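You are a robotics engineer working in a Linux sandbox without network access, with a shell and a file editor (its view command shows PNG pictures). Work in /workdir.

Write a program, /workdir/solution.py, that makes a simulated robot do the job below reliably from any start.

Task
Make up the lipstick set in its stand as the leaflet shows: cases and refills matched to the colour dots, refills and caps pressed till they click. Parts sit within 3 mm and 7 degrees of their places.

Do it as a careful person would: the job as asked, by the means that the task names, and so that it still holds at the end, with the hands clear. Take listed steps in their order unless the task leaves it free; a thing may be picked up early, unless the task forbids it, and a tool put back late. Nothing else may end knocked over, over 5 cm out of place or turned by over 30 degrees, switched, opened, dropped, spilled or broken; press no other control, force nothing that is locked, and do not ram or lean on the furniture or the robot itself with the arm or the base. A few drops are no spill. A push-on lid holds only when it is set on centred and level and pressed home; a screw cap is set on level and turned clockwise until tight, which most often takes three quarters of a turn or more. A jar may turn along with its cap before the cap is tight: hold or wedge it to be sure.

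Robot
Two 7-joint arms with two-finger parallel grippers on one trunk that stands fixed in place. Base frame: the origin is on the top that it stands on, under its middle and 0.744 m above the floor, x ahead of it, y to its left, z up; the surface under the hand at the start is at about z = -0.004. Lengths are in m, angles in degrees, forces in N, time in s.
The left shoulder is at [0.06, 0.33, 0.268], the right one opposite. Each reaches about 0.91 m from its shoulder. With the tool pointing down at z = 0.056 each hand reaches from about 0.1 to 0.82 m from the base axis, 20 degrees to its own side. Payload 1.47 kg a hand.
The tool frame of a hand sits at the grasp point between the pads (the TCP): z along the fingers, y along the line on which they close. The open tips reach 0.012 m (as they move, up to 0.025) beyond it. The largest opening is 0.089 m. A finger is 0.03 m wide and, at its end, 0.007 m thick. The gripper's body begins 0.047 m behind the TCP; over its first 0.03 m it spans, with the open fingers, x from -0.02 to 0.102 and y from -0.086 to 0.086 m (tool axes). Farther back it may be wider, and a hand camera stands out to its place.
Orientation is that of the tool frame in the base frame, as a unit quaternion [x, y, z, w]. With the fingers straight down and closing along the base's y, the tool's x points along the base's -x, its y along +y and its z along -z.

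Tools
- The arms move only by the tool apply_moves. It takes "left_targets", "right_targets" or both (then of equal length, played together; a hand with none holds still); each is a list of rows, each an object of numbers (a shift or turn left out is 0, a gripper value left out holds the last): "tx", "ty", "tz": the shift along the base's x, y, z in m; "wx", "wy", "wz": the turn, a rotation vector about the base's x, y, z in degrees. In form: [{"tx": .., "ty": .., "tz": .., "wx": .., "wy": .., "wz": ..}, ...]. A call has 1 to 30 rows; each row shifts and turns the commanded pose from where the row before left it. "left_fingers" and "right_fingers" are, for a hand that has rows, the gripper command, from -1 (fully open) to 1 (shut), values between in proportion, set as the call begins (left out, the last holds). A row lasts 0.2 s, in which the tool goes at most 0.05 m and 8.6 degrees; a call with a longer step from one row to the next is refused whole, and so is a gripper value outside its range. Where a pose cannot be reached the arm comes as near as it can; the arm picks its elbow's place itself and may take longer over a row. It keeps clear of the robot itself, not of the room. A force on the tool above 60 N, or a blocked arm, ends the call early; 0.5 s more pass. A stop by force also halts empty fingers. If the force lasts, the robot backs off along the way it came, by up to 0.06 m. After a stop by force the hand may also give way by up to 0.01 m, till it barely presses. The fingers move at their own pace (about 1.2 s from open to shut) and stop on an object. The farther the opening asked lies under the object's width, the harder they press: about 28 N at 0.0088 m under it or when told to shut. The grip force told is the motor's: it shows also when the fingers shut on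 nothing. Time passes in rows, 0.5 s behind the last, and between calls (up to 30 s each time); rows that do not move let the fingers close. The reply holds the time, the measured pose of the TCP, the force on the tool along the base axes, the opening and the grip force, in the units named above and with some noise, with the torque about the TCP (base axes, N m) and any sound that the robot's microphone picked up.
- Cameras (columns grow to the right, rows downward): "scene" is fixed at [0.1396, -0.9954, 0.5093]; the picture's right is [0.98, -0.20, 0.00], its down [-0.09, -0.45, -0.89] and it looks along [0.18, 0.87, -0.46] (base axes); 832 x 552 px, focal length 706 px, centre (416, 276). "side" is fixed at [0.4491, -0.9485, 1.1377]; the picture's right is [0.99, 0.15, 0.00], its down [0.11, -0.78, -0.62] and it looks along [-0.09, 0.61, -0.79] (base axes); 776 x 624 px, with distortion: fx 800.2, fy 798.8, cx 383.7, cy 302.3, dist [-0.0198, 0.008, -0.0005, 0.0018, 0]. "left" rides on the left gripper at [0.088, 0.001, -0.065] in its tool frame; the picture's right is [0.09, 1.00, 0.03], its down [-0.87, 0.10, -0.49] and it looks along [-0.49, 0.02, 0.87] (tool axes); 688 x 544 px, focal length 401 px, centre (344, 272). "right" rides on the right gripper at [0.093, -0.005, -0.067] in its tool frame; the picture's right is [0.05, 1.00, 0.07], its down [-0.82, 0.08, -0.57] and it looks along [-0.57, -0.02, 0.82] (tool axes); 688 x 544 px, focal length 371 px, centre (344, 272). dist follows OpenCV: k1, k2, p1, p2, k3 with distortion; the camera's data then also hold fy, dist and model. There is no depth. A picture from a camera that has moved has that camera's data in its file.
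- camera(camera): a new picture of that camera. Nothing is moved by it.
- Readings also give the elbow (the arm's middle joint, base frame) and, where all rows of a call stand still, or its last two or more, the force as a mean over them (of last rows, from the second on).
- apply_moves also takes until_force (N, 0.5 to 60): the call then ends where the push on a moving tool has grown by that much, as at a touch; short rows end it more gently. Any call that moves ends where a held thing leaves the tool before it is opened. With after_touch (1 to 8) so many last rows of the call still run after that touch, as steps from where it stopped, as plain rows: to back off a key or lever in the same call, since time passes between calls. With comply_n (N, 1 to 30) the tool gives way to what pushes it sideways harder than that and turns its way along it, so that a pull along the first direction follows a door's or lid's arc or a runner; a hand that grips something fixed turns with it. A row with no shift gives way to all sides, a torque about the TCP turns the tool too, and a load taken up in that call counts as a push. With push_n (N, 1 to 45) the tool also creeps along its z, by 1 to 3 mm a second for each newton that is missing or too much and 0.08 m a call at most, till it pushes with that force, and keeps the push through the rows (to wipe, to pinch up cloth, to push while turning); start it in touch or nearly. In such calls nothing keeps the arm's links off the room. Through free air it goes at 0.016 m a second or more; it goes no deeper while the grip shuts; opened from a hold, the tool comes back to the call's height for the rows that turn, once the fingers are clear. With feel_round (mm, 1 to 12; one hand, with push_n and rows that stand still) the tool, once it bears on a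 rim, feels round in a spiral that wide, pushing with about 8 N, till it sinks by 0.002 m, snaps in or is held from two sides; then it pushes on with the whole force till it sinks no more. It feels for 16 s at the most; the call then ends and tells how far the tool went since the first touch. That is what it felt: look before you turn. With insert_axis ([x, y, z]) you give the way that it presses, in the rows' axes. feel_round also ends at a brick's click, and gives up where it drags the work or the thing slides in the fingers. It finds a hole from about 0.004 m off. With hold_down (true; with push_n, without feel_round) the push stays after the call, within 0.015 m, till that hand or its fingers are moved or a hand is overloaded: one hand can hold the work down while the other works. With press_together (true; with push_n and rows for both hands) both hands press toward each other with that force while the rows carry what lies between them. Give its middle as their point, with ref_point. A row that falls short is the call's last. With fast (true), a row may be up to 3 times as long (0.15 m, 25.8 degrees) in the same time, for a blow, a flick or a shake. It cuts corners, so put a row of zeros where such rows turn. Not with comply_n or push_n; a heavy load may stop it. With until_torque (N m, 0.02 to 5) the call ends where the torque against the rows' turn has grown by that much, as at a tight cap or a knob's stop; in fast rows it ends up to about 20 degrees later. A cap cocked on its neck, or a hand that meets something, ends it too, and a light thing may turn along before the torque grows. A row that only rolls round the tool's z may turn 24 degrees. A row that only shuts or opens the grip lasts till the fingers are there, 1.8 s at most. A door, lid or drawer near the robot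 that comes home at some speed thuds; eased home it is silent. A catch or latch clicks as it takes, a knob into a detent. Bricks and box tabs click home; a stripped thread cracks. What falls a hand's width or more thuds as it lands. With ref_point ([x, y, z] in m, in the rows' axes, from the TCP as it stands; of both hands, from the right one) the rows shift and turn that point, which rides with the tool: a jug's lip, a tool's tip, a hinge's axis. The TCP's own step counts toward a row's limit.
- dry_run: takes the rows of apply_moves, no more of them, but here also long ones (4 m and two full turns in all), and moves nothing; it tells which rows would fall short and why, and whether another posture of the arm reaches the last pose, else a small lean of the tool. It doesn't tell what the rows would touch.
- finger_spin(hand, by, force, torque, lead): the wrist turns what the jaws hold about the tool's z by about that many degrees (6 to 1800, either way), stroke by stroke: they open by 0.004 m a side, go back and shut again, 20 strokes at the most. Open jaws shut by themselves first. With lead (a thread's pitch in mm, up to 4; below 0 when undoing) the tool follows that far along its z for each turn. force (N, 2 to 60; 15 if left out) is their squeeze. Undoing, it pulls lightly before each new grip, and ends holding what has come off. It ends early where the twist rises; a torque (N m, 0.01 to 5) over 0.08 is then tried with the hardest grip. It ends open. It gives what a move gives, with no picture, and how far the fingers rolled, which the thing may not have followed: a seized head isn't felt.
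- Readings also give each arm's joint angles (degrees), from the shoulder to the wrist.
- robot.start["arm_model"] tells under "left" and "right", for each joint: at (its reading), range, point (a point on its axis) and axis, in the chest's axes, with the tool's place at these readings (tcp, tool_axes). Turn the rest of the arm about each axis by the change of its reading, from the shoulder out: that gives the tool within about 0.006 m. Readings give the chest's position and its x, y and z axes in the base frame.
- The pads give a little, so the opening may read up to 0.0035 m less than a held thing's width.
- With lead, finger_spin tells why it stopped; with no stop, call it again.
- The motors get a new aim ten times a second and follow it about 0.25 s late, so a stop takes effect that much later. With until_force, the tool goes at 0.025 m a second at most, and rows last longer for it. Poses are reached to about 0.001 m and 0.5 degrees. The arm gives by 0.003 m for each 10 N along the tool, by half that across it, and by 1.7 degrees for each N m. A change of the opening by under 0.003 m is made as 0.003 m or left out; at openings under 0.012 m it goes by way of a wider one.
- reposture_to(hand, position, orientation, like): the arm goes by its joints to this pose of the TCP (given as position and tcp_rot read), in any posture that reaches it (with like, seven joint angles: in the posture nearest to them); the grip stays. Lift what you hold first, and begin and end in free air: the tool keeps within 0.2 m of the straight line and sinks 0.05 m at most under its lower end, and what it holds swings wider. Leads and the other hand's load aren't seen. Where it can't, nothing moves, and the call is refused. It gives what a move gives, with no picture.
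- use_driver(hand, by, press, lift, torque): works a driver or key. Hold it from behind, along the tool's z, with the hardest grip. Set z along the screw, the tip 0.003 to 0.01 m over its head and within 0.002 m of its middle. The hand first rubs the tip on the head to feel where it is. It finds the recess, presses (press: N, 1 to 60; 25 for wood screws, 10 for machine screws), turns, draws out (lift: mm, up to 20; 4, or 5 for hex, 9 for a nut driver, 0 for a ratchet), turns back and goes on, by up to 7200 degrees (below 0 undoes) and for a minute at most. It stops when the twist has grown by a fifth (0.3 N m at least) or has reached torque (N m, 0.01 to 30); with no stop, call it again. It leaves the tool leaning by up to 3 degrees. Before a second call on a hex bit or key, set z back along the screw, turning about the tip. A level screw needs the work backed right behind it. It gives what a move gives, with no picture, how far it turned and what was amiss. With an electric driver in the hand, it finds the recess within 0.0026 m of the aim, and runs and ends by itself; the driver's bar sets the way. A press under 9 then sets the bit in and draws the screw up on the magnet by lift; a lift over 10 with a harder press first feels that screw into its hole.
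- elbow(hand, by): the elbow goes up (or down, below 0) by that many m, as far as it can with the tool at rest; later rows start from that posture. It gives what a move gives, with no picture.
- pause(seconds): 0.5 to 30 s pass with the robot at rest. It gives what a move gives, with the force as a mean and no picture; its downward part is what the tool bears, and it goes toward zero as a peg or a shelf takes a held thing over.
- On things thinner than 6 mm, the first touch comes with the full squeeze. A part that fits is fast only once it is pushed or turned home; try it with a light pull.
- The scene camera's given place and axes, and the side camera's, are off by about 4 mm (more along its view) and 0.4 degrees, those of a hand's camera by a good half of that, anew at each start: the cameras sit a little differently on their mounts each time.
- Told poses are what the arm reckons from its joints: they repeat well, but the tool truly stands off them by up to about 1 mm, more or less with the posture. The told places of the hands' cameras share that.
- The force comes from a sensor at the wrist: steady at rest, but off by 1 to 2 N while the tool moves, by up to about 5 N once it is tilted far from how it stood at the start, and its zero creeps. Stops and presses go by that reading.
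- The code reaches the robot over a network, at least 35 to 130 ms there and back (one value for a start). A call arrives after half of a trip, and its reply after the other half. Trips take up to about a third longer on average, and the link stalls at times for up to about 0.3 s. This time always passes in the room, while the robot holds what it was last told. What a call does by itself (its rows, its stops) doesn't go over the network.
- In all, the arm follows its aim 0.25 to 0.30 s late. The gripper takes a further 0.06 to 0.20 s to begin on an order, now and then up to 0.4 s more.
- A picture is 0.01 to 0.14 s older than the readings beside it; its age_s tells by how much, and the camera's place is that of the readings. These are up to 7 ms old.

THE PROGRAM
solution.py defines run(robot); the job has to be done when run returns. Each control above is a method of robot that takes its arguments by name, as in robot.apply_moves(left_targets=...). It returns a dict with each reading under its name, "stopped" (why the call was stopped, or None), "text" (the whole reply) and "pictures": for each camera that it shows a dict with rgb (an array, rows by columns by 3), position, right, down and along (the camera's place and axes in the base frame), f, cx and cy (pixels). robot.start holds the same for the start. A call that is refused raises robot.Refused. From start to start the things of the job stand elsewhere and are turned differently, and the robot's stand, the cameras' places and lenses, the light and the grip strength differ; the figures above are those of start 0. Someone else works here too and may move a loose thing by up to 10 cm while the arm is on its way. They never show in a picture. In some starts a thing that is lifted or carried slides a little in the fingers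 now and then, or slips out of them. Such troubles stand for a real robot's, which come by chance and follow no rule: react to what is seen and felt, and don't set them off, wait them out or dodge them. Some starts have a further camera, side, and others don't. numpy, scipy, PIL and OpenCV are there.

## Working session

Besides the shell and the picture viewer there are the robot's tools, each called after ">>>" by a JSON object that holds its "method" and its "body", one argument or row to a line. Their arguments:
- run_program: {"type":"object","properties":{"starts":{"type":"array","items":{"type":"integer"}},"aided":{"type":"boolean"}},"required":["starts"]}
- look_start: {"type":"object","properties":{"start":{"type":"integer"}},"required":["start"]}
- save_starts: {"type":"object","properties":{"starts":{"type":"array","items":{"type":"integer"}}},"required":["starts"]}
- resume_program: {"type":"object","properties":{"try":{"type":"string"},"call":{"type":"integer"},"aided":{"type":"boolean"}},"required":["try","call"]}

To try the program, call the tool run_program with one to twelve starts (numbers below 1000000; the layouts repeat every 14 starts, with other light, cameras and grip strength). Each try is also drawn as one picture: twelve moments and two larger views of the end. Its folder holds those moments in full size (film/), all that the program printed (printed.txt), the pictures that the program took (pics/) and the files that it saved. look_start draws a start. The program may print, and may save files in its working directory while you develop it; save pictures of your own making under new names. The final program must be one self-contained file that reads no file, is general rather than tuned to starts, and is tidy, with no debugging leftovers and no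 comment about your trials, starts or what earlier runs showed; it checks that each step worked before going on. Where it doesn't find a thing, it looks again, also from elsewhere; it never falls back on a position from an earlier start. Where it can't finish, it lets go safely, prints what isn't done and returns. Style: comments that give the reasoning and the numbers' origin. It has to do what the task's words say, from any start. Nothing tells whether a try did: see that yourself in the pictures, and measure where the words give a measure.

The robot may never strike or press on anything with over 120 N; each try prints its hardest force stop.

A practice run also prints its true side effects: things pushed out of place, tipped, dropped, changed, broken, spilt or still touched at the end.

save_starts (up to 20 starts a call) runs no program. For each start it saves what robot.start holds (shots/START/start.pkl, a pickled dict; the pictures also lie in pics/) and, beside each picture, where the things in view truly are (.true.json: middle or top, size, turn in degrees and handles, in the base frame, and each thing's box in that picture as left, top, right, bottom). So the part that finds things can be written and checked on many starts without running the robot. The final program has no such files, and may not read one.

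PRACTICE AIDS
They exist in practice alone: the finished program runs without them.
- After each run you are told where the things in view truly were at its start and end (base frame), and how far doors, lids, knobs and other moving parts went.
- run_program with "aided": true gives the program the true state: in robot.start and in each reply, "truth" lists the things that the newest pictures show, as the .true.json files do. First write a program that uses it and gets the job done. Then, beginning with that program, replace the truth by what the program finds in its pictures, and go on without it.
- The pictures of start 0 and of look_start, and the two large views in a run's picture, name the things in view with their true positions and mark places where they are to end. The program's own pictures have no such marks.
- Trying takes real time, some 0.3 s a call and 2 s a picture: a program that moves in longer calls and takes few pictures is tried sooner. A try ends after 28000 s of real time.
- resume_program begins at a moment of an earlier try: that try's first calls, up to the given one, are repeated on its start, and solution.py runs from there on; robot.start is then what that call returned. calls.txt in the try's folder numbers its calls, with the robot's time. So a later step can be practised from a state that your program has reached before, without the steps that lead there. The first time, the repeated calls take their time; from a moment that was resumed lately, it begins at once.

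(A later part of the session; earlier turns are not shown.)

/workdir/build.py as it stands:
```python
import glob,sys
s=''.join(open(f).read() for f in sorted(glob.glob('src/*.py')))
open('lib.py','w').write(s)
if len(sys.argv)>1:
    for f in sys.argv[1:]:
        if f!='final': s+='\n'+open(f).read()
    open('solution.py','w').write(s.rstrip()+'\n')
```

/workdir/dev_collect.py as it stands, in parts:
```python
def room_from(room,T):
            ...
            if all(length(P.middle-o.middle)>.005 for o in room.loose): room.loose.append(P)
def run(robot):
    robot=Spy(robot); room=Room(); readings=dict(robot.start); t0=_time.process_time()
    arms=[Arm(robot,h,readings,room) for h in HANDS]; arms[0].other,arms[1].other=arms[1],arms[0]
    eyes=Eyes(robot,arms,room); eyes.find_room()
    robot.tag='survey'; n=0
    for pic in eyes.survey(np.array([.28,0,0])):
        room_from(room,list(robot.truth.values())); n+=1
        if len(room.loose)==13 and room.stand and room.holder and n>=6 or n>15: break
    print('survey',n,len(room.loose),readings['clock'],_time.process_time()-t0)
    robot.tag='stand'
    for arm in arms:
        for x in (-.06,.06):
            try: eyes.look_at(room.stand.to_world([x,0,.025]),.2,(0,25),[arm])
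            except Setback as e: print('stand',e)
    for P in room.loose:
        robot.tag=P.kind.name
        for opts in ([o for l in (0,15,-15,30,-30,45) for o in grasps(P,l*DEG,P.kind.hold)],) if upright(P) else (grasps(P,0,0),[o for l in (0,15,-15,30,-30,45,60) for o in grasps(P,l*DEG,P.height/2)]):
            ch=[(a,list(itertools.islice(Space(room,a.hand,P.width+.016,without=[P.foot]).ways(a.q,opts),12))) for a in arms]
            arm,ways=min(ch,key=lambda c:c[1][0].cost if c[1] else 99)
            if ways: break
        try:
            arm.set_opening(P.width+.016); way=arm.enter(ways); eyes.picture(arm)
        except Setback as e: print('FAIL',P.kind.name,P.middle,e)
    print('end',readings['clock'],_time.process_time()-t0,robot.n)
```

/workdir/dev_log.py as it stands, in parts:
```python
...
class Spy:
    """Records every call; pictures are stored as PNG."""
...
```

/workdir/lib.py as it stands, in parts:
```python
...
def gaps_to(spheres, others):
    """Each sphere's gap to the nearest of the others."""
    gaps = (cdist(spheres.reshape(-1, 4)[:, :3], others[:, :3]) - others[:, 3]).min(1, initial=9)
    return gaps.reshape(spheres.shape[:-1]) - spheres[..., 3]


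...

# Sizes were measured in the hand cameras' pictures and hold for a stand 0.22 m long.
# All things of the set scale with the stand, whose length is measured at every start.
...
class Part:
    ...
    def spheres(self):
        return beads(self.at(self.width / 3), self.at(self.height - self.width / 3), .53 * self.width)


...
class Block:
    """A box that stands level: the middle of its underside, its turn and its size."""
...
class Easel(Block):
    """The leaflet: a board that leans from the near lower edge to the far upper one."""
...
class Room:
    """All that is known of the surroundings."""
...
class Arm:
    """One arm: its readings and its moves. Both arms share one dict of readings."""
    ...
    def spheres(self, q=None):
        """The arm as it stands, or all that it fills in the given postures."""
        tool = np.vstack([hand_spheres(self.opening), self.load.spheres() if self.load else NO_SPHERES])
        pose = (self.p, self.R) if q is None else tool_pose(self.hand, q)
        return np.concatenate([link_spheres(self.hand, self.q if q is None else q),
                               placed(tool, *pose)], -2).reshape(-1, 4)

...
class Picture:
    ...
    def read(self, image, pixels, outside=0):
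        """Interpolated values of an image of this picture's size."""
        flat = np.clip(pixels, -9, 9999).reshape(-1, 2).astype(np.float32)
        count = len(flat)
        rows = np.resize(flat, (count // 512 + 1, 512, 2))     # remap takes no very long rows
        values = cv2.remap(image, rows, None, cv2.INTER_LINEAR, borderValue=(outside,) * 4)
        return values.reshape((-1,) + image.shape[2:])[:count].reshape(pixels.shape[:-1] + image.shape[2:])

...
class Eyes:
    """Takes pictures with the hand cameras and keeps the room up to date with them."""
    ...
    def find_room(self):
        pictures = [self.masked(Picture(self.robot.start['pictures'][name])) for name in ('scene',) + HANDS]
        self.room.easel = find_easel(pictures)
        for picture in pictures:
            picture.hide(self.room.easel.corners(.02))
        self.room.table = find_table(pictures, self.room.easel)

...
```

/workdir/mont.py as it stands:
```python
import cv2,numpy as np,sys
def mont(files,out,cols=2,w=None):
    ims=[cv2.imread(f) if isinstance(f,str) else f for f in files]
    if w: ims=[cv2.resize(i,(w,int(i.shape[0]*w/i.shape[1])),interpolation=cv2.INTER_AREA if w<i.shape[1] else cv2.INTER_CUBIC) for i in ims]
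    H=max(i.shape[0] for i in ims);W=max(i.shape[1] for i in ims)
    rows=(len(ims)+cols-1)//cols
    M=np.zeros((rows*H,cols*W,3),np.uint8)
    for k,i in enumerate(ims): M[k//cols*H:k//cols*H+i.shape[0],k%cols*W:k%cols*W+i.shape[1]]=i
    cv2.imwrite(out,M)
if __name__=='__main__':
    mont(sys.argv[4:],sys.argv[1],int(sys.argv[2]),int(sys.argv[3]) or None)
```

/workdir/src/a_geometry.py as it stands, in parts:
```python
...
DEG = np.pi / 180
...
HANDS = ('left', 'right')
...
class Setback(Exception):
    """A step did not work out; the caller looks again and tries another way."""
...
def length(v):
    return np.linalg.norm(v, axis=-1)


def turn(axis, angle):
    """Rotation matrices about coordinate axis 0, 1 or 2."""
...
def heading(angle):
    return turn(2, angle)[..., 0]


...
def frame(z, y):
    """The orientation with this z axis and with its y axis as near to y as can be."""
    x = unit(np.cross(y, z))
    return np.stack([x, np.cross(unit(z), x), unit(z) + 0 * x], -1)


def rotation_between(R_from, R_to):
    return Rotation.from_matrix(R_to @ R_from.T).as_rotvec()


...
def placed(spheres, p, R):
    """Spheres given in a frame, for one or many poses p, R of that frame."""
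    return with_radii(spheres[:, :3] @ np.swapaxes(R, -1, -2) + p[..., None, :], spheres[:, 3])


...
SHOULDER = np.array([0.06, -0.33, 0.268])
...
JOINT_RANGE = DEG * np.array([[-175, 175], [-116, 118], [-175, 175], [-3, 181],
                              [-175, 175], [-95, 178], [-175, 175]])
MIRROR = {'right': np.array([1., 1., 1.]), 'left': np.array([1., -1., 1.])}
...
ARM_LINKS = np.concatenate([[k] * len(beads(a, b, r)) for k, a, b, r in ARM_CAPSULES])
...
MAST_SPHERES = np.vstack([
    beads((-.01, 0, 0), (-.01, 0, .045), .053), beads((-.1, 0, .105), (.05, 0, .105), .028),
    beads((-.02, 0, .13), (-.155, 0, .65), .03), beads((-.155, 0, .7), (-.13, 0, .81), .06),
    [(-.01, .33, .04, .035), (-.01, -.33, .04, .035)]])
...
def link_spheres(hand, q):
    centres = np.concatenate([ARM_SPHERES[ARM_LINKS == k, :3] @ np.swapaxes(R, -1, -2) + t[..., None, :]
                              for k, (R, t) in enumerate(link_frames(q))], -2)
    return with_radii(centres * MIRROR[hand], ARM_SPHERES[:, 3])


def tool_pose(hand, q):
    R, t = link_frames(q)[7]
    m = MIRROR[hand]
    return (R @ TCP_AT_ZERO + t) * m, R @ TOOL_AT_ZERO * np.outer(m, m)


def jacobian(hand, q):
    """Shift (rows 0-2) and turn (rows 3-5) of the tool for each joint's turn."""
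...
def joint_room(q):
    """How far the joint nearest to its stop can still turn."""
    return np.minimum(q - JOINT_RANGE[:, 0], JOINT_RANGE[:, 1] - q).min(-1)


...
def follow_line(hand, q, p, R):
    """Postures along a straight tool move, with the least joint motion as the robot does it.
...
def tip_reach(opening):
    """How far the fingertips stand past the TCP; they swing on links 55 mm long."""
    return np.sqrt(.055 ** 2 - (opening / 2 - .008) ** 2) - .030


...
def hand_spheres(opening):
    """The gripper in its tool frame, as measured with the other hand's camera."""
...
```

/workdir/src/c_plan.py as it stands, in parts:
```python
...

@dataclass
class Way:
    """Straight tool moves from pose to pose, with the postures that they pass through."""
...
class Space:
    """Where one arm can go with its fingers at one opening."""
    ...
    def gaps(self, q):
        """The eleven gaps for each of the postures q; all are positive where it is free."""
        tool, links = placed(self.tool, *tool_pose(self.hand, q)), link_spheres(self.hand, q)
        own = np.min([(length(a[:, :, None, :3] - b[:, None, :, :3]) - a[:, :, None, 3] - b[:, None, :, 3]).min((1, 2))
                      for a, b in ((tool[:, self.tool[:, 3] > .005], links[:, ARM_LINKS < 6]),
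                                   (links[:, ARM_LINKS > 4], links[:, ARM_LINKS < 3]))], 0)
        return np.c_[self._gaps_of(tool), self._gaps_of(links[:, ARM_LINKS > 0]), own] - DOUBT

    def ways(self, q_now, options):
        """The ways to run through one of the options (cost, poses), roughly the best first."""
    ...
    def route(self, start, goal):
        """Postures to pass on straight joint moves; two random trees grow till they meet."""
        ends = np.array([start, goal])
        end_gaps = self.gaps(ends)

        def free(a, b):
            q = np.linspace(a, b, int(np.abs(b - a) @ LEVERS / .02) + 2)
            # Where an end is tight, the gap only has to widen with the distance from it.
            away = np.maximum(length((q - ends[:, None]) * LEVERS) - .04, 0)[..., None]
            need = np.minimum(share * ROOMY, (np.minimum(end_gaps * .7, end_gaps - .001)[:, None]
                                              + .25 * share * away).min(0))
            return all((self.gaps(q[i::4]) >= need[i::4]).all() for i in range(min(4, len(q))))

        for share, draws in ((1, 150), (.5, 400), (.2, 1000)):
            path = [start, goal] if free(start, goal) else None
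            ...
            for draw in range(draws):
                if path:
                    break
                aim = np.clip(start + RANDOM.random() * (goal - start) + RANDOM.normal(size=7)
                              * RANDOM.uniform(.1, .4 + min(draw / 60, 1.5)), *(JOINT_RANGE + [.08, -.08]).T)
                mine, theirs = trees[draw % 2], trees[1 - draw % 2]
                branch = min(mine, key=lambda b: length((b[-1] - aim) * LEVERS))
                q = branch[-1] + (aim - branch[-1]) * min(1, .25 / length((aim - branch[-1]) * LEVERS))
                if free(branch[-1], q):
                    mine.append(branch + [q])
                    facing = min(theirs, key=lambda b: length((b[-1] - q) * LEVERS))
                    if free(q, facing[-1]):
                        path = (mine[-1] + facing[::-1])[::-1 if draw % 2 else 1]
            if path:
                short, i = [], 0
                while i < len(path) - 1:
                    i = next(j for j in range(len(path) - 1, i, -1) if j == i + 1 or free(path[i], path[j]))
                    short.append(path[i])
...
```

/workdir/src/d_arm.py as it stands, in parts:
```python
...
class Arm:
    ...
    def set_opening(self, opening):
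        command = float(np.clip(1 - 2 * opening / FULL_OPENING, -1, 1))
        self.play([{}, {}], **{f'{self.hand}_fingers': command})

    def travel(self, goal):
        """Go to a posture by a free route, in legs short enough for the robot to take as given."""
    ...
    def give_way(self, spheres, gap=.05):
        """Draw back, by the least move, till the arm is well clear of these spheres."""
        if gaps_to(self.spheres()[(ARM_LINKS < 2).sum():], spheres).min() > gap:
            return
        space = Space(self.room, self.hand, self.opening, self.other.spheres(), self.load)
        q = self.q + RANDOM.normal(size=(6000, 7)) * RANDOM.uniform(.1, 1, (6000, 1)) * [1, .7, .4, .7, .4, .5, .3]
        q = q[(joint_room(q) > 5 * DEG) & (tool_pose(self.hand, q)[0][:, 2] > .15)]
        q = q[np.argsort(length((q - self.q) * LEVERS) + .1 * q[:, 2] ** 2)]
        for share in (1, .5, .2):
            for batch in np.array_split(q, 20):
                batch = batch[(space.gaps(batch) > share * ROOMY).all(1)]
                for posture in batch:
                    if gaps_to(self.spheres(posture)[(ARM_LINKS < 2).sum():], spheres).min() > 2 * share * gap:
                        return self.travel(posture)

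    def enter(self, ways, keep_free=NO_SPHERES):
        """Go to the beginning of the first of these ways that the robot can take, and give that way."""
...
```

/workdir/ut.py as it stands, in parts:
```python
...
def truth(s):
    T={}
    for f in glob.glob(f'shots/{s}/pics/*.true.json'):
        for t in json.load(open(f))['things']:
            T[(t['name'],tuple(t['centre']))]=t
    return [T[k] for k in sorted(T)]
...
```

```bash
cd /workdir && cat > lg.py <<'E'
from ut import *
import lib as L, sys, os
np.set_printoptions(precision=4,suppress=True,linewidth=200)
def load(d):
    if not os.path.exists(d): d=sorted(glob.glob('runs/'+d))[-1]
    f=open(d+'/log.pkl','rb'); st={}; out=[]
    while True:
        try: n,name,kw,r,tag=pickle.load(f)
        except EOFError: break
        st=dict(st,**r); out.append(dict(n=n,name=name,kw=kw,r=r,tag=tag,st=st))
    return out
def shot(e,h=None):
    p=e['r']['pictures']; p=p[h] if h else list(p.values())[0]
    return dict(p,rgb=cv2.imdecode(p['rgb'],1))
def arms_of(log,e,room=None):
    rd=dict(log[0]['st']); A=[L.Arm(None,h,rd,room) for h in L.HANDS]; A[0].other,A[1].other=A[1],A[0]; rd.update(e['st']); return A
def alltruth(log):
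    T=[]
    for e in log:
        for t in e['r'].get('truth') or []:
            if all(t['name']!=o['name'] or np.linalg.norm(np.subtract(t['centre'],o['centre']))>.005 for o in T): T.append(t)
    return T
E
python - <<'E'
from lg import *
for d,rng in (('014_start0',range(9,24)),('014_start9',list(range(43,53))+[58,59,60,61,84,85,106,107,108])):
    log=load(d)
    for e in log:
        if e['n'] in rng and e['name']=='reposture_to':
            A=arms_of(log,e); h=e['kw']['hand']
            print(e['n'],h[0],e['st']['clock'],np.round(e['kw']['like']),np.round(e['st'][h+'_joint angles']),e['st'][h+'_position'],'gap',L.gaps_to(A[0].spheres(),A[1].spheres()).min().round(3))
E
```

```text
9 l 19.3 [ 39.   9. -16. 105. -26.  78. 115.] [ 40.   9. -18. 105. -25.  78. 115.] [0.533, 0.2349, 0.2512] gap 0.23
11 r 26.4 [  91.  -12.    0.   96.   19.   81. -113.] [  89.  -12.    2.   96.   20.   82. -114.] [-0.0268, 0.1255, 0.4781] gap 0.09
13 r 32.7 [  71.    3.   13.  108.   12.  103. -102.] [  82.    3.    1.  107.   12.  103. -103.] [0.0443, 0.0179, 0.2677] gap 0.046
15 r 37.6 [  94.   10.  -12.  103.   18.   92. -118.] [  90.   10.   -8.  103.   17.   92. -118.] [0.0397, 0.0954, 0.2353] gap 0.022
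16 r 38.8 [ 112.    4.  -15.  101.    9.   88. -133.] [ 106.    4.   -9.  101.    8.   88. -132.] [-0.0321, 0.1027, 0.287] gap 0.031
18 r 46.4 [108. -11. -19.  95.  -4. 117.  12.] [100. -10. -12.  95.  -4. 117.  10.] [0.0906, -0.0183, 0.4179] gap 0.115
19 r 48.1 [107.  13. -29. 109. -17. 107.  54.] [104.  13. -26. 109. -17. 108.  54.] [0.2015, -0.0342, 0.2342] gap 0.072
21 l 54.6 [ 86. -15. -15.  88. -30. 103. 131.] [ 81. -15. -12.  88. -29. 103. 130.] [0.3158, 0.0338, 0.5199] gap 0.02
22 r 57.6 [ 98.  13. -25. 106.  11.  93. -33.] [ 93.  13. -19. 106.  10.  93. -32.] [0.1259, 0.0592, 0.2019] gap 0.024
23 r 60.1 [  93.   13.  -24.  103.   40.   78. -120.] [  86.   13.  -15.  103.   38.   77. -119.] [0.0974, 0.1841, 0.2434] gap 0.025
44 l 78.3 [  76.  -66.  -62.  122.  124.  -62. -139.] [  76.  -67.  -62.  122.  124.  -62. -138.] [0.4488, 0.4605, 0.2613] gap 0.203
45 l 79.9 [ 122.  -76.  -44.  103.  129.  -52. -132.] [ 118.  -71.  -49.  102.  140.  -48. -140.] [0.478, 0.1463, 0.491] gap 0.129
46 r 81.3 [  38.   12.   23.  119.   12.   60. -132.] [  37.   12.   24.  119.   12.   60. -132.] [0.2455, 0.091, 0.1378] gap 0.13
48 r 84.1 [  43.   27.   52.  119.  -45.   37. -131.] [  43.   27.   52.  119.  -44.   36. -132.] [0.0494, 0.2256, 0.1064] gap 0.016
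50 r 86.6 [  44.   11.   33.  121.  -28.   72. -129.] [  43.   11.   34.  121.  -28.   72. -129.] [0.2359, 0.0438, 0.1414] gap 0.133
58 r 98.2 [  55.  -31.   22.  117.  -24.   69. -134.] [  56.  -30.   22.  117.  -24.   69. -134.] [0.2162, 0.0509, 0.4668] gap 0.245
59 r 102.6 [  67.  -72.    9.  114.  -20.   66. -138.] [  10.  -46.   -3.   74. -140.  -83.   -1.] [0.1122, -0.1786, 0.7228] gap 0.413
60 r 104.6 [  25.  -63.    2.   67. -124.  -89.   11.] [  24.  -63.    1.   67. -123.  -90.   10.] [-0.1775, -0.2024, 0.7081] gap 0.418
61 r 107.5 [ 56. -51.  19.  74. -62. -29. -51.] [ 55. -51.  19.  74. -61. -30. -51.] [-0.3119, -0.308, 0.9759] gap 0.445
84 l 137.3 [ 42. -27. -20. 133.  49.  18. -36.] [ 42. -26. -20. 133.  49.  17. -36.] [0.5443, 0.1429, 0.4407] gap 0.499
85 l 139.0 [ 27. -71. -35. 149.  97.  -9. -33.] [  8. -61. -30. 151.  95.   9. -23.] [0.4218, 0.5133, 0.4677] gap 0.481
106 l 165.9 [  69.  -19.  -90.  135. -101.  -90.  -39.] [  69.  -21.  -90.  135. -101.  -88.  -38.] [0.3753, 0.2529, 0.4675] gap 0.527
107 r 169.4 [ 69. -61.   4. 100.  12.  36. -54.] [116. -58.   5.  97. -54.  51. -15.] [0.0551, -0.1789, 0.9045] gap 0.528
108 r 171.6 [ 94. -45.   0. 110. -36.  60. -18.] [ 91. -45.   2. 110. -34.  59. -19.] [0.1362, 0.0177, 0.678] gap 0.329
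```

View /workdir/runs/014_start9/film.png

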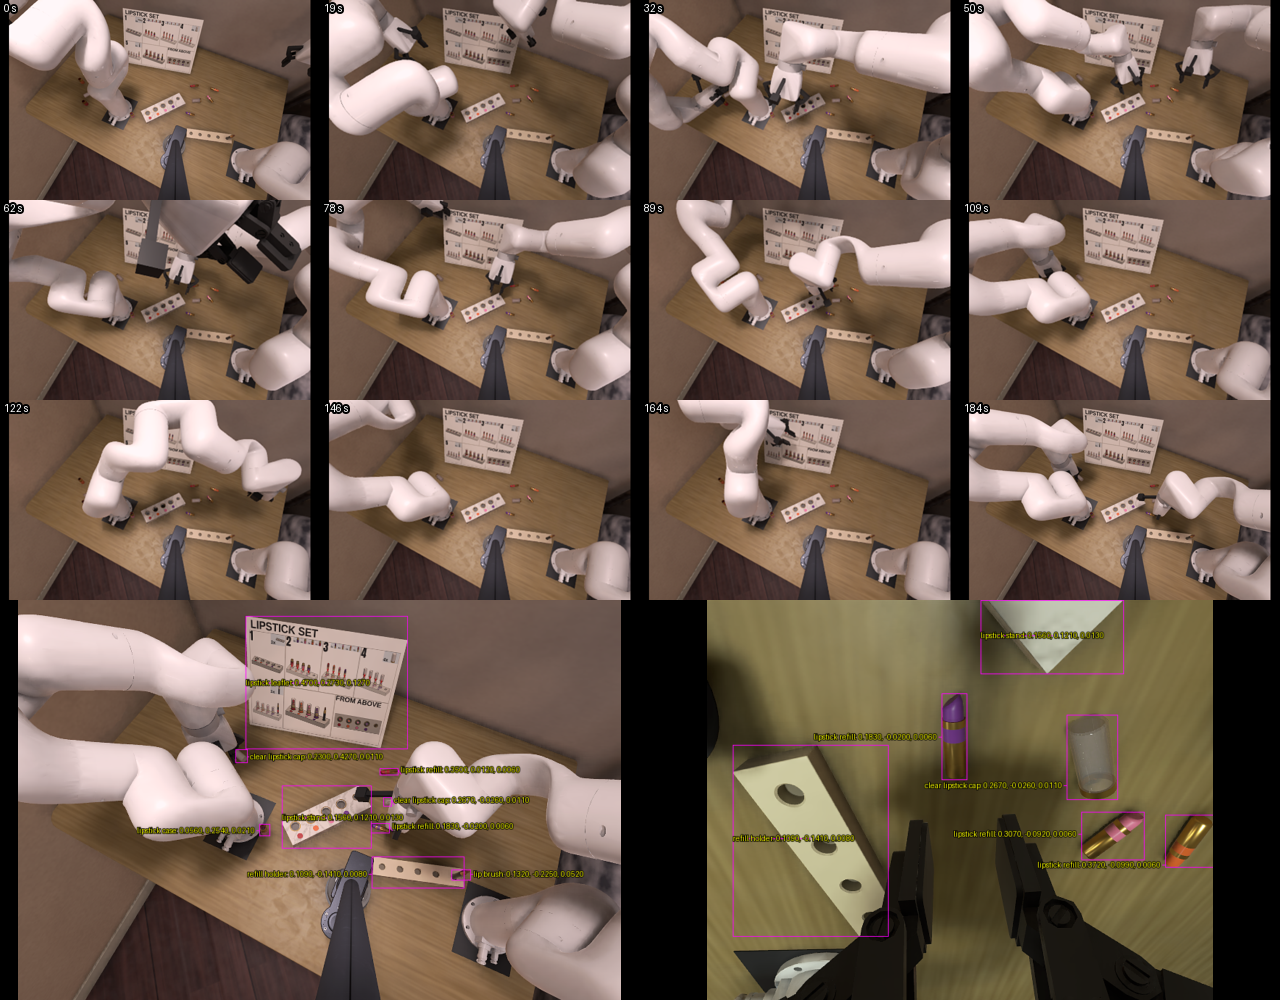

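```bash
cd /workdir && python - <<'E'
from lg import *
import re
for d in ('014_start0','014_start9'):
    log=load(d)
    for l in open('runs/'+d+'/printed.txt'):
        m=re.match(r'(\d+) REFUSED reposture_to (\w+) \[(.*?)\]',l)
        if m:
            n=int(m[1]);h=m[2];q=np.radians([float(x) for x in m[3].split()]); e=[e for e in log if e['n']<n][-1]; A=arms_of(log,e); a=A[h=='right']
            print(n,L.tool_pose(h,q)[0],'other',[L.gaps_to(a.spheres(x),a.other.spheres()).min().round(3) for x in np.linspace(a.q,q,4)],'mast',[L.gaps_to(a.spheres(x)[12:],L.MAST_SPHERES).min().round(3) for x in np.linspace(a.q,q,4)])
rows=[]
for d in ('014_start0','014_start9'):
    log=load(d)
    for e0,e in zip(log,log[1:]):
        if e['name']=='reposture_to':
            h=e['kw']['hand'];q=np.radians(e['kw']['like']);qa=np.radians(e['st'][h+'_joint angles']);q0=np.radians(e0['st'][h+'_joint angles'])
            U,S,V=np.linalg.svd(L.jacobian(h,q)); n=V[-1]*np.sign(V[-1]@(qa-q))
            rows.append((np.degrees(np.linalg.norm(qa-q)),S[-1],np.degrees(n@(q0-q)),np.degrees(n@(L.JOINT_RANGE.mean(1)-q)),L.length(L.link_spheres(h,q)-L.link_spheres(h,qa)).max()*1000,e['st'][h+'_position'][2],*np.degrees(q)))
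rows=np.array(sorted(rows)); print(len(rows))
for r in list(rows[:-22:6])+list(rows[-22:]): print('%6.1f %.3f %5.0f %5.0f %4.0fmm z%.2f'%tuple(r[:6]),r[6:].round())
E
```

```text
12 [0.0366 0.1995 0.2413] other [np.float64(0.09), np.float64(0.015), np.float64(-0.025), np.float64(-0.04)] mast [np.float64(0.022), np.float64(0.057), np.float64(0.081), np.float64(0.094)]
14 [0.0301 0.1974 0.2409] other [np.float64(0.046), np.float64(0.026), np.float64(-0.008), np.float64(-0.033)] mast [np.float64(0.022), np.float64(0.041), np.float64(0.064), np.float64(0.09)]
17 [0.0333 0.199  0.24  ] other [np.float64(0.031), np.float64(0.006), np.float64(-0.018), np.float64(-0.037)] mast [np.float64(-0.002), np.float64(0.029), np.float64(0.06), np.float64(0.092)]
20 [0.1258 0.1925 0.2374] other [np.float64(0.072), np.float64(0.039), np.float64(0.006), np.float64(-0.031)] mast [np.float64(0.124), np.float64(0.132), np.float64(0.129), np.float64(0.136)]
47 [0.0361 0.2296 0.1083] other [np.float64(0.13), np.float64(0.125), np.float64(0.045), np.float64(0.015)] mast [np.float64(0.149), np.float64(0.106), np.float64(0.087), np.float64(0.059)]
51 [0.0413 0.231  0.101 ] other [np.float64(0.133), np.float64(0.088), np.float64(0.047), np.float64(0.015)] mast [np.float64(0.088), np.float64(0.06), np.float64(0.073), np.float64(0.059)]
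123
   0.3 0.114     1    -7    1mm z0.09 [ 70.  44.   3.  77.  -3.  60. 120.]
   0.5 0.138    -9    21    1mm z0.54 [  47.  -17.  -24.   98.   27.   69. -110.]
   0.6 0.173     2   -55    2mm z0.12 [  46.   22.    9.  109.   24.   75. -140.]
   0.7 0.075    17   -30    2mm z0.31 [ 57.  -2.  15. 144. -37. -33. -42.]
   0.9 0.078    -5   -31    3mm z0.22 [  8. -54. -47. 155. 112. -25. -36.]
   1.2 0.130     0   -18    1mm z0.41 [ 52. -16. -14. 127.  21.  18. -55.]
   1.4 0.153    -2    66    2mm z0.25 [ 69.  20.  -8.  97.  27.  40. -50.]
   1.7 0.159    15    14    2mm z0.14 [  44.   11.   33.  121.  -28.   72. -129.]
   1.9 0.183   -49    44    3mm z0.39 [-32. -29. -18. 138.  61.  54. -94.]
   2.1 0.172    12   -10    2mm z0.11 [ 81.  21.  10. 111.  -5.  48. 139.]
   2.3 0.110     4     3    2mm z0.48 [ 72.  20.   6.  74. -26.  38. 111.]
   2.8 0.180    -1    36    3mm z0.24 [ 36.  -9. -20. 122.   5.  82. -34.]
   3.0 0.201   -20    47    5mm z0.36 [ 77. -31.   2. 135. -16.  48. -25.]
   3.7 0.191     2   -64    4mm z0.20 [ 82.  -4. -13. 132.  41.  64. -57.]
   4.3 0.175   -22    80   10mm z0.68 [ 94. -45.   0. 110. -36.  60. -18.]
   4.9 0.110    10    45    5mm z0.40 [ 61.  -2.  -2. 115.  26.  15.  38.]
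   6.0 0.141   -58   104   10mm z0.32 [ 74. -23. -46. 121. -34.  64.  39.]
   6.9 0.166    38   125   11mm z0.51 [ 88. -26. -20. 103. -46.  97.  98.]
   6.9 0.183    10   -49    7mm z0.19 [  52.    6.   -7.  117.    3.   93. -125.]
   7.0 0.205     6    55    7mm z0.09 [ 82.   1.   2. 141.  -0.  37.  95.]
   7.6 0.098   -15   115   22mm z0.21 [ 40. -35. -57. 160.  80. -60. -89.]
   7.7 0.195    11    53    7mm z0.11 [ 68.   3. -10. 136.   1.  42.  57.]
   7.7 0.170    26    65    7mm z0.09 [ 70.   5. -21. 137.   3.  39. -25.]
   8.0 0.201     4    69    8mm z0.12 [ -93.    2.    9.  141.   33.   81. -106.]
   8.0 0.157    10    90    7mm z0.20 [ 98.  13. -25. 106.  11.  93. -33.]
   8.1 0.090    17   118   24mm z0.44 [ 51. -32. -68. 151.  20. -70. -74.]
   8.7 0.154    21    95    8mm z0.29 [ 112.    4.  -15.  101.    9.   88. -133.]
   9.8 0.076    10    27    9mm z0.59 [ 43.   2.  -9.  95. -40.   9. 126.]
  10.2 0.107     9    56   10mm z0.50 [  53.    1.  -24.   76.  -14.   89. -146.]
  10.6 0.146    28    97   12mm z0.42 [108. -11. -19.  95.  -4. 117.  12.]
  10.9 0.162    30    86   10mm z0.25 [  88.   11.  -14.  104.   36.   81. -120.]
  11.2 0.154    15    99   10mm z0.24 [  93.   13.  -24.  103.   40.   78. -120.]
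  12.2 0.125    21     5   12mm z0.46 [ 18.  -1.  28. 100.   2.  38.  74.]
  16.2 0.170    21   -44   16mm z0.27 [  71.    3.   13.  108.   12.  103. -102.]
  16.2 0.142    17   -59   31mm z0.49 [ 122.  -76.  -44.  103.  129.  -52. -132.]
  21.8 0.087    21    79   22mm z0.81 [ 96.  -2.  -8.  74. -50.  18. 106.]
  30.2 0.020    29    89  102mm z0.47 [ 27. -71. -35. 149.  97.  -9. -33.]
  90.7 0.157    -7     3  186mm z0.90 [ 69. -61.   4. 100.  12.  36. -54.]
 247.3 0.178     3    14  248mm z0.72 [  67.  -72.    9.  114.  -20.   66. -138.]
```

```bash
cd /workdir && python - <<'E'
s=open('src/c_plan.py').read()
s=s.replace('''        end_gaps = self.gaps(ends)
''','''        end_gaps = self.gaps(ends)
        if end_gaps[1].min() < 0:
            raise Setback(f'something is in the way of the {self.hand} arm')
''')
s=s.replace("                if free(branch[-1], q):\n","                if plain(self.hand, q) and free(branch[-1], q):\n")
s=s.replace('''@dataclass
class Way:''','''def plain(hand, q):
    """Whether a posture is fit to pause in: tool low and downward, wrist bent and well out.

    Near a straight wrist, or with the wrist over the shoulder, quite different postures
    give the same pose, and the robot may not take the one that is meant.
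    """
    p, R = tool_pose(hand, q)
    wrist = p - .2 * R[..., 2] - SHOULDER * MIRROR[hand]
    return (p[..., 2] < .55) & (R[..., 2, 2] < 0) & (np.abs(q[..., 5]) > 15 * DEG) & (length(wrist[..., :2]) > .12)


@dataclass
class Way:''')
open('src/c_plan.py','w').write(s)
s=open('src/d_arm.py').read()
s=s.replace("q = q[(joint_room(q) > 5 * DEG) & (tool_pose(self.hand, q)[0][:, 2] > .15)]","q = q[(joint_room(q) > 5 * DEG) & plain(self.hand, q) & (tool_pose(self.hand, q)[0][:, 2] > .15)]")
open('src/d_arm.py','w').write(s)
s=open('dev_collect.py').read()
open('dev_truth.py','w').write(s[:s.index('def run(')]); open('dev_collect.py','w').write(s[s.index('def run('):])
E
cat > dev_probe.py <<'E'
import re
def run(robot):
    robot=Spy(robot); room=Room(); readings=dict(robot.start)
    arms=[Arm(robot,h,readings,room) for h in HANDS]; arms[0].other,arms[1].other=arms[1],arms[0]
    eyes=Eyes(robot,arms,room); eyes.find_room(); room_from(room,list(robot.truth.values()))
    arm=arms[1]; arm.set_opening(.034)
    arms[0].travel(np.array([-10,-30,0,125,0,85,0])*DEG)
    for name,c,b,z in (('other',[.06,.33,0],-75,.1),('own',[.06,-.33,0],35,.1),('mast',[0,0,0],0,.085),('mastside',[0,0,0],-70,.085)):
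        u=heading(b*DEG)
        for lean,roll in ((0,0),(0,90),(0,180),(0,45),(30,0),(30,180),(30,90),(60,180)):
            R=frame(-np.cos(lean*DEG)*Z-np.sin(lean*DEG)*u,np.cross(u,Z))@turn(2,roll*DEG)
            p=c+u*.24+z*Z
            try: arm.enter(Space(room,arm.hand,.034).ways(arm.q,[(0,[(p,R)])]))
            except Setback as e: print(name,lean,roll,e); continue
            d=-u*.22-Z*.04
            t=robot.r.dry_run(right_targets=[dict(zip(('tx','ty','tz'),d.tolist()))])['text']
            m=re.search(r'row 1: (.*?); short by ([\d.]+)',t)
            if not m: print(name,lean,roll,t); continue
            p1=arm.p+d*(1-float(m[2])/length(d)); line=follow_line(arm.hand,arm.q,p1,R)
            tool=placed(hand_spheres(.034),p1,R); q=arm.q if line is None else line[-1]
            g=gaps_to(tool,{'other':arm.other.spheres(),'own':link_spheres('right',q)[ARM_LINKS<4]}.get(name,MAST_SPHERES))
            print(name,lean,roll,m[1][-22:],'r %.3f'%length((p1-c)[:2]),'gap %.3f'%g.min(),hand_spheres(.034)[g.argmin()],'fing %.3f'%g[:32].min(),line is None or '')
E
python build.py dev_log.py dev_truth.py dev_probe.py
```

```text
(no output)
```

>>> {"method": "run_program", "body": {
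  "starts": [5],
  "aided": true
}}

```text
start 5: the program ran to its end; ended at 156 s after 86 calls; force stops 0; side effects: none; picture: runs/015_start5/film.png
truly, at the start (base frame, m): lipstick case middle [0.185, 0.135, 0.017], turned 117.0 degrees; lipstick case middle [0.2, 0.39, 0.017], turned -148.0 degrees; lipstick case middle [0.325, 0.3, 0.017], turned 37.0 degrees; lipstick case middle [0.453, 0.392, 0.017], turned 129.0 degrees; lip brush middle [0.237, -0.292, 0.047], turned -177.0 degrees; lipstick refill middle [0.382, -0.32, 0.004], turned 140.0 degrees; clear lipstick cap middle [0.242, 0.149, 0.008], turned 114.0 degrees; lipstick refill middle [0.425, -0.253, 0.004], turned 29.0 degrees; clear lipstick cap middle [0.3, 0.207, 0.008], turned 171.0 degrees; lipstick refill middle [0.335, -0.352, 0.004], turned 62.0 degrees; clear lipstick cap middle [0.422, 0.147, 0.008], turned -59.0 degrees; lipstick refill middle [0.419, -0.182, 0.004], turned -92.0 degrees; clear lipstick cap middle [0.425, 0.249, 0.008], turned 126.0 degrees; lipstick stand middle [0.32, 0.033, 0.01], turned -101.0 degrees; lipstick leaflet middle [0.636, 0.004, 0.126], turned -89.0 degrees; refill holder middle [0.201, -0.218, 0.005], turned -64.0 degrees
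truly, at the end (base frame, m): lipstick case middle [0.185, 0.135, 0.017], turned 117.0 degrees; lipstick case middle [0.2, 0.39, 0.017], turned -148.0 degrees; lipstick case middle [0.325, 0.3, 0.017], turned 37.0 degrees; lipstick case middle [0.453, 0.392, 0.017], turned 129.0 degrees; lip brush middle [0.237, -0.292, 0.047], turned -177.0 degrees; lipstick refill middle [0.382, -0.32, 0.004], turned 140.0 degrees; clear lipstick cap middle [0.242, 0.149, 0.008], turned 114.0 degrees; lipstick refill middle [0.425, -0.253, 0.004], turned 29.0 degrees; clear lipstick cap middle [0.3, 0.207, 0.008], turned 171.0 degrees; lipstick refill middle [0.335, -0.352, 0.004], turned 62.0 degrees; clear lipstick cap middle [0.422, 0.147, 0.008], turned -59.0 degrees; lipstick refill middle [0.419, -0.182, 0.004], turned -92.0 degrees; clear lipstick cap middle [0.425, 0.249, 0.008], turned 126.0 degrees; refill holder middle [0.201, -0.218, 0.005], turned -64.0 degrees; lipstick stand middle [0.32, 0.033, 0.01], turned -101.0 degrees
47 
own 30 90  meet the robot's body r 0.117 gap 0.031 [ 0.      0.0566 -0.0467  0.013 ] fing 0.031 
own 60 180  meet the robot's body r 0.111 gap 0.036 [ 0.0127 -0.0203  0.021   0.0033] fing 0.036 
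mast 0 0  meet the robot's body r 0.067 gap -0.031 [-0.007  0.    -0.066  0.021] fing -0.008 
26 rp right [103.  -4. -42. 147.  -5.  36. 155.] [-9.  0.  9.  0.  1. -0. -1.] None
mast 0 90  meet the robot's body r 0.090 gap -0.028 [-0.007  0.033 -0.066  0.021] fing -0.028 True
mast 0 180  meet the robot's body r 0.116 gap -0.018 [ 0.097  0.    -0.078  0.026] fing 0.030 
30 rp right [103.  -4. -42. 147.  -5.  36. 110.] [-12.   1.  12.   0.   2.  -0.  -1.] None
mast 0 45  meet the robot's body r 0.082 gap -0.024 [-0.007  0.033 -0.066  0.021] fing -0.016 
31 rp right [ 74.  -2. -28. 120.  15.  46.  48.] [ 9. -0. -9. -0. -0.  0. -0.] None
mast 30 0  meet the robot's body r 0.075 gap 0.004 [-0.007  0.    -0.066  0.021] fing 0.010 
mast 30 180  meet the robot's body r 0.076 gap 0.000 [ 0.014  0.    -0.066  0.021] fing 0.012 
mast 30 90  meet the robot's body r 0.086 gap -0.024 [ 0.      0.045  -0.0337  0.01  ] fing -0.024 
mast 60 180  meet the robot's body r 0.075 gap 0.008 [0.0127 0.0203 0.021  0.0033] fing 0.008 
mastside 0 0 no free pose for the right arm
41 REFUSED reposture_to right [110. -31. -20. 170. 164. -40.  85.] it found no way there; nothing moved
42 rp right [ 51. -16.   0. 147. -15. -12.  22.] [  6.  -0.  -1.   0.  21.   0. -18.] None
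45 REFUSED reposture_to right [  50.  -30.   17.  170. -167.  -40.   35.] it found no way there; nothing moved
49 REFUSED reposture_to right [126. -36. -29. 172. 156. -43. 100.] it found no way there; nothing moved
mastside 0 90 reposture_to was refused: it found no way there; nothing moved
50 REFUSED reposture_to right [ 131.  -38.  -32.  172.  153.  -45. -165.] it found no way there; nothing moved
51 REFUSED reposture_to right [ 99. -29. -13. 170. 170. -39. 165.] it found no way there; nothing moved
55 REFUSED reposture_to right [  50.  -30.   17.  170. -167.  -40.  125.] it found no way there; nothing moved
62 REFUSED reposture_to right [-146.   34. -153.  171. -158.  -42.  110.] it found no way there; nothing moved
mastside 0 180 reposture_to was refused: it found no way there; nothing moved
mastside 0 45 no free pose for the right arm
mastside 30 0 no free pose for the right arm
mastside 30 180 no free pose for the right arm
mastside 30 90 no free pose for the right arm
mastside 60 180 no free pose for the right arm
```

```bash
cd /workdir && head -22 runs/015_start5/printed.txt | cut -c1-170; python - <<'E'
from lg import *
room=L.Room(L.Block(np.zeros(3),0,L.TABLE_SIZE*3),L.Easel(np.array([2.,0,0]),0,L.EASEL_SIZE))
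for q in ([110,-31,-20,170,164,-40,85],[50,-30,17,170,-167,-40,35],[126,-36,-29,172,156,-43,100],[99,-29,-13,170,170,-39,165],[12,-36,29,162,21,53,161],[40,-35,-57,160,80,-60,-89]):
    q=np.radians(q); ls=L.link_spheres('right',q); t=L.placed(L.hand_spheres(.034),*L.tool_pose('right',q))
    print([[round(float(L.gaps_to(a,ls[L.ARM_LINKS==k]).min()),3) for k in range(4)] for a in (t,ls[L.ARM_LINKS==6],ls[L.ARM_LINKS==5])])
E
```

```text
other 0 0 uld meet the other arm r 0.177 gap 0.017 [ 0.     0.    -0.13   0.045] fing 0.110 
other 0 90 uld meet the other arm r 0.176 gap 0.016 [ 0.     0.    -0.13   0.045] fing 0.058 
other 0 180 uld meet the other arm r 0.177 gap 0.004 [ 0.097  0.    -0.078  0.026] fing 0.112 
other 0 45 uld meet the other arm r 0.177 gap 0.017 [ 0.     0.    -0.13   0.045] fing 0.080 
other 30 0  meet the robot's body r 0.099 gap 0.014 [-0.04   0.    -0.112  0.023] fing 0.027 
other 30 180 uld meet the other arm r 0.110 gap -0.008 [ 0.097  0.    -0.078  0.026] fing 0.038 
other 30 90  meet the robot's body r 0.107 gap 0.021 [ 0.      0.0566 -0.0467  0.013 ] fing 0.021 
other 60 180  meet the robot's body r 0.100 gap 0.005 [ 0.097  0.    -0.078  0.026] fing 0.025 
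own 0 0 (1 is at the shoulder) r 0.151 gap 0.039 [-0.04   0.    -0.112  0.023] fing 0.087 True
own 0 90 (1 is at the shoulder) r 0.152 gap 0.033 [ 0.      0.0566 -0.0467  0.013 ] fing 0.033 True
own 0 180  meet the robot's body r 0.175 gap 0.002 [ 0.097  0.    -0.078  0.026] fing 0.111 True
own 0 45 (1 is at the shoulder) r 0.152 gap 0.054 [-0.04   0.    -0.112  0.023] fing 0.057 True
own 30 0  meet the robot's body r 0.107 gap 0.034 [-0.0127  0.0203  0.021   0.0033] fing 0.034 
own 30 180  meet the robot's body r 0.119 gap -0.000 [ 0.097  0.    -0.078  0.026] fing 0.047 
own 30 90  meet the robot's body r 0.117 gap 0.031 [ 0.      0.0566 -0.0467  0.013 ] fing 0.031 
own 60 180  meet the robot's body r 0.111 gap 0.036 [ 0.0127 -0.0203  0.021   0.0033] fing 0.036 
mast 0 0  meet the robot's body r 0.067 gap -0.031 [-0.007  0.    -0.066  0.021] fing -0.008 
26 rp right [103.  -4. -42. 147.  -5.  36. 155.] [-9.  0.  9.  0.  1. -0. -1.] None
mast 0 90  meet the robot's body r 0.090 gap -0.028 [-0.007  0.033 -0.066  0.021] fing -0.028 True
mast 0 180  meet the robot's body r 0.116 gap -0.018 [ 0.097  0.    -0.078  0.026] fing 0.030 
30 rp right [103.  -4. -42. 147.  -5.  36. 110.] [-12.   1.  12.   0.   2.  -0.  -1.] None
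mast 0 45  meet the robot's body r 0.082 gap -0.024 [-0.007  0.033 -0.066  0.021] fing -0.016 
[[0.006, 0.018, 0.102, 0.263], [0.016, 0.009, 0.08, 0.175], [0.089, 0.088, 0.091, 0.149]]
[[0.002, 0.013, 0.049, 0.26], [0.014, 0.004, 0.027, 0.174], [0.094, 0.086, 0.082, 0.159]]
[[0.0, 0.012, 0.107, 0.258], [0.012, 0.002, 0.076, 0.173], [0.071, 0.07, 0.08, 0.145]]
[[0.003, 0.018, 0.092, 0.264], [0.013, 0.009, 0.076, 0.175], [0.093, 0.092, 0.095, 0.151]]
[[0.098, 0.09, 0.122, 0.333], [0.169, 0.144, 0.156, 0.282], [0.119, 0.112, 0.104, 0.157]]
[[0.2, 0.185, 0.224, 0.264], [0.141, 0.128, 0.144, 0.189], [0.074, 0.062, 0.094, 0.145]]
```

```bash
cd /workdir && cat > dev_probe.py <<'E'
import re
def run(robot):
    robot=Spy(robot); room=Room(); readings=dict(robot.start)
    arms=[Arm(robot,h,readings,room) for h in HANDS]; arms[0].other,arms[1].other=arms[1],arms[0]
    eyes=Eyes(robot,arms,room); eyes.find_room(); room_from(room,list(robot.truth.values()))
    arm=arms[1]
    arms[0].travel(np.array([-10,-30,0,125,0,85,0])*DEG)
    def probe(c,b,z,lean,roll,op):
        u=heading(b*DEG)
        R=frame(-np.cos(lean*DEG)*Z-np.sin(lean*DEG)*u,np.cross(u,Z))@turn(2,roll*DEG)
        p=c+u*.15+z*Z-R[:,2]*tip_reach(op)
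        row=lambda d,w:dict(zip(('tx','ty','tz','wx','wy','wz'),np.r_[d,w].tolist()))
        t=robot.r.dry_run(**{arm.hand+'_targets':[row(p-arm.p,rotation_between(arm.R,R)/DEG),row(-u*.14,[0,0,0])]})['text']
        m=re.search(r'row 2: (.*?); short by ([\d.]+)',t)
        if not m: return '  -- '
        return '%4.0f%s'%((.01+float(m[2]))*1000,'b' if 'body' in m[1] else 'o' if 'other' in m[1] else '?')
    arm.travel(np.array([60,10,0,110,0,80,0])*DEG)
    for op,lean,roll in ((0,60,0),(.034,45,0),(.089,45,0),(.089,30,0)):
        arm.set_opening(op); print(op,lean,roll)
        for z in (.005,.025,.05,.09,.14) if not op else (.025,):
            print(z,' '.join(probe(np.array([.06,.33,0]),b,z,lean,roll,op) for b in (-110,-100,-90,-80,-70,-60,-50,-40,-30,-20,-10,0)))
    arm.set_opening(0)
    print('mast')
    for z in (.005,.025,.05,.09,.14,.2,.3): print(z,' '.join(probe(np.zeros(3),b,z,60,0,0) for b in (-45,-30,-15,0,15,30)))
    print('own')
    arm.travel(np.array([30,10,0,140,0,130,0])*DEG)
    for z in (.005,.025,.05,.09): print(z,' '.join(probe(np.array([.06,-.33,0]),b,z,45,0,0) for b in (-20,0,15,30,45,60,75,90)))
E
python build.py dev_log.py dev_truth.py dev_probe.py
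```

```text
(no output)
```

>>> {"method": "run_program", "body": {
  "starts": [5],
  "aided": true
}}

```text
start 5: the program crashed; ended at 28 s after 146 calls; force stops 0; side effects: none; picture: runs/016_start5/film.png
truly, at the start (base frame, m): lipstick case middle [0.185, 0.135, 0.017], turned 117.0 degrees; lipstick case middle [0.2, 0.39, 0.017], turned -148.0 degrees; lipstick case middle [0.325, 0.3, 0.017], turned 37.0 degrees; lipstick case middle [0.453, 0.392, 0.017], turned 129.0 degrees; lip brush middle [0.237, -0.292, 0.047], turned -177.0 degrees; lipstick refill middle [0.382, -0.32, 0.004], turned 140.0 degrees; clear lipstick cap middle [0.242, 0.149, 0.008], turned 114.0 degrees; lipstick refill middle [0.425, -0.253, 0.004], turned 29.0 degrees; clear lipstick cap middle [0.3, 0.207, 0.008], turned 171.0 degrees; lipstick refill middle [0.335, -0.352, 0.004], turned 62.0 degrees; clear lipstick cap middle [0.422, 0.147, 0.008], turned -59.0 degrees; lipstick refill middle [0.419, -0.182, 0.004], turned -92.0 degrees; clear lipstick cap middle [0.425, 0.249, 0.008], turned 126.0 degrees; lipstick stand middle [0.32, 0.033, 0.01], turned -101.0 degrees; lipstick leaflet middle [0.636, 0.004, 0.126], turned -89.0 degrees; refill holder middle [0.201, -0.218, 0.005], turned -64.0 degrees
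truly, at the end (base frame, m): lipstick case middle [0.185, 0.135, 0.017], turned 117.0 degrees; lipstick case middle [0.2, 0.39, 0.017], turned -148.0 degrees; lipstick case middle [0.325, 0.3, 0.017], turned 37.0 degrees; lipstick case middle [0.453, 0.392, 0.017], turned 129.0 degrees; lip brush middle [0.237, -0.292, 0.047], turned -177.0 degrees; lipstick refill middle [0.382, -0.32, 0.004], turned 140.0 degrees; clear lipstick cap middle [0.242, 0.149, 0.008], turned 114.0 degrees; lipstick refill middle [0.425, -0.253, 0.004], turned 29.0 degrees; clear lipstick cap middle [0.3, 0.207, 0.008], turned 171.0 degrees; lipstick refill middle [0.335, -0.352, 0.004], turned 62.0 degrees; clear lipstick cap middle [0.422, 0.147, 0.008], turned -59.0 degrees; lipstick refill middle [0.419, -0.182, 0.004], turned -92.0 degrees; clear lipstick cap middle [0.425, 0.249, 0.008], turned 126.0 degrees; lipstick stand middle [0.32, 0.033, 0.01], turned -101.0 degrees; refill holder middle [0.201, -0.218, 0.005], turned -64.0 degrees; lipstick leaflet middle [0.636, 0.004, 0.126], turned -89.0 degrees
 93b   -- 
0.05   --    --    --    77b   80b   83b   86b   89b   90b   92b   93b   -- 
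0.09   --    --   138b   71b   73b   76b   77b   80b   81b   83b   84b   -- 
0.14   --    --   127b   71o   70b   73b   74b   77b   79b   80b   81b   -- 
0.034 45 0
0.025   --    --    82b   82b   84b   87b   90b   92b   93b   95b   95b   -- 
0.089 45 0
0.025   --    --    79b   76b   79b   81b   83b   83b   83b   83b   81b   -- 
0.089 30 0
0.025   --    --    80b   79b   80b   83b   84b   86b   86b   84b   84b   81b
mast
0.005   45b   45b   45b   45b   45b   45b
0.025   62b   63b   63b   63b   62b   62b
0.05   54b   54b   52b   52b   52b   52b
0.09  103b   36b   35b   35b   35b   36b
0.14  102b   16b   14b   14b   14b   16b
0.2   --    --    --    --    --    -- 
0.3   --    --    --    --    --    -- 
own
8 REFUSED reposture_to right [ 30.  10.   0. 140.   0. 130.   0.] it found no way there; nothing moved
Traceback (most recent call last):
  File "solution.py", line 576, in call
    self.readings.update(getattr(self.robot, control)(**arguments))
                         ~~~~~~~~~~~~~~~~~~~~~~~~~~~~^^^^^^^^^^^^^
  File "solution.py", line 940, in f
    try: r=getattr(s.r,name)(**kw)
           ~~~~~~~~~~~~~~~~~^^^^^^
Refused: it found no way there; nothing moved

The above exception was the direct cause of the following exception:

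Traceback (most recent call last):
  File "solution.py", line 997, in run
    arm.travel(np.array([30,10,0,140,0,130,0])*DEG)
    ~~~~~~~~~~^^^^^^^^^^^^^^^^^^^^^^^^^^^^^^^^^^^^^
  File "solution.py", line 623, in travel
    if self.call('reposture_to', hand=self.hand, position=p.tolist(), like=(q / DEG).tolist(),
       ~~~~~~~~~^^^^^^^^^^^^^^^^^^^^^^^^^^^^^^^^^^^^^^^^^^^^^^^^^^^^^^^^^^^^^^^^^^^^^^^^^^^^^^
  File "solution.py", line 578, in call
    raise Setback(f'{control} was refused: {refusal}') from refusal
<run_path>.Setback: reposture_to was refused: it found no way there; nothing moved
```

```bash
cd /workdir && head -4 runs/016_start5/printed.txt; python - <<'E'
from lg import *
q=np.radians([30,10,0,140,0,130,0]); print(L.tool_pose('right',q))
ls=L.link_spheres('right',q); t=L.placed(L.hand_spheres(0),*L.tool_pose('right',q))
print([[round(float(L.gaps_to(a,ls[L.ARM_LINKS==k]).min()),3) for k in range(6)] for a in (t,)])
E
```

```text
0 60 0
0.005   --    --    --    54b   57b   60b   62b   64b   67b   68b   68b   -- 
0.025   --    --    --    77b   80b   83b   86b   89b   90b   92b   93b   -- 
0.05   --    --    --    77b   80b   83b   86b   89b   90b   92b   93b   -- 
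(array([ 0.1334, -0.2876,  0.2576]), array([[-0.1504,  0.5   , -0.8529],
       [-0.0868, -0.866 , -0.4924],
       [-0.9848,  0.    ,  0.1736]]))
[[0.009, 0.01, 0.052, 0.191, 0.085, 0.052]]
```

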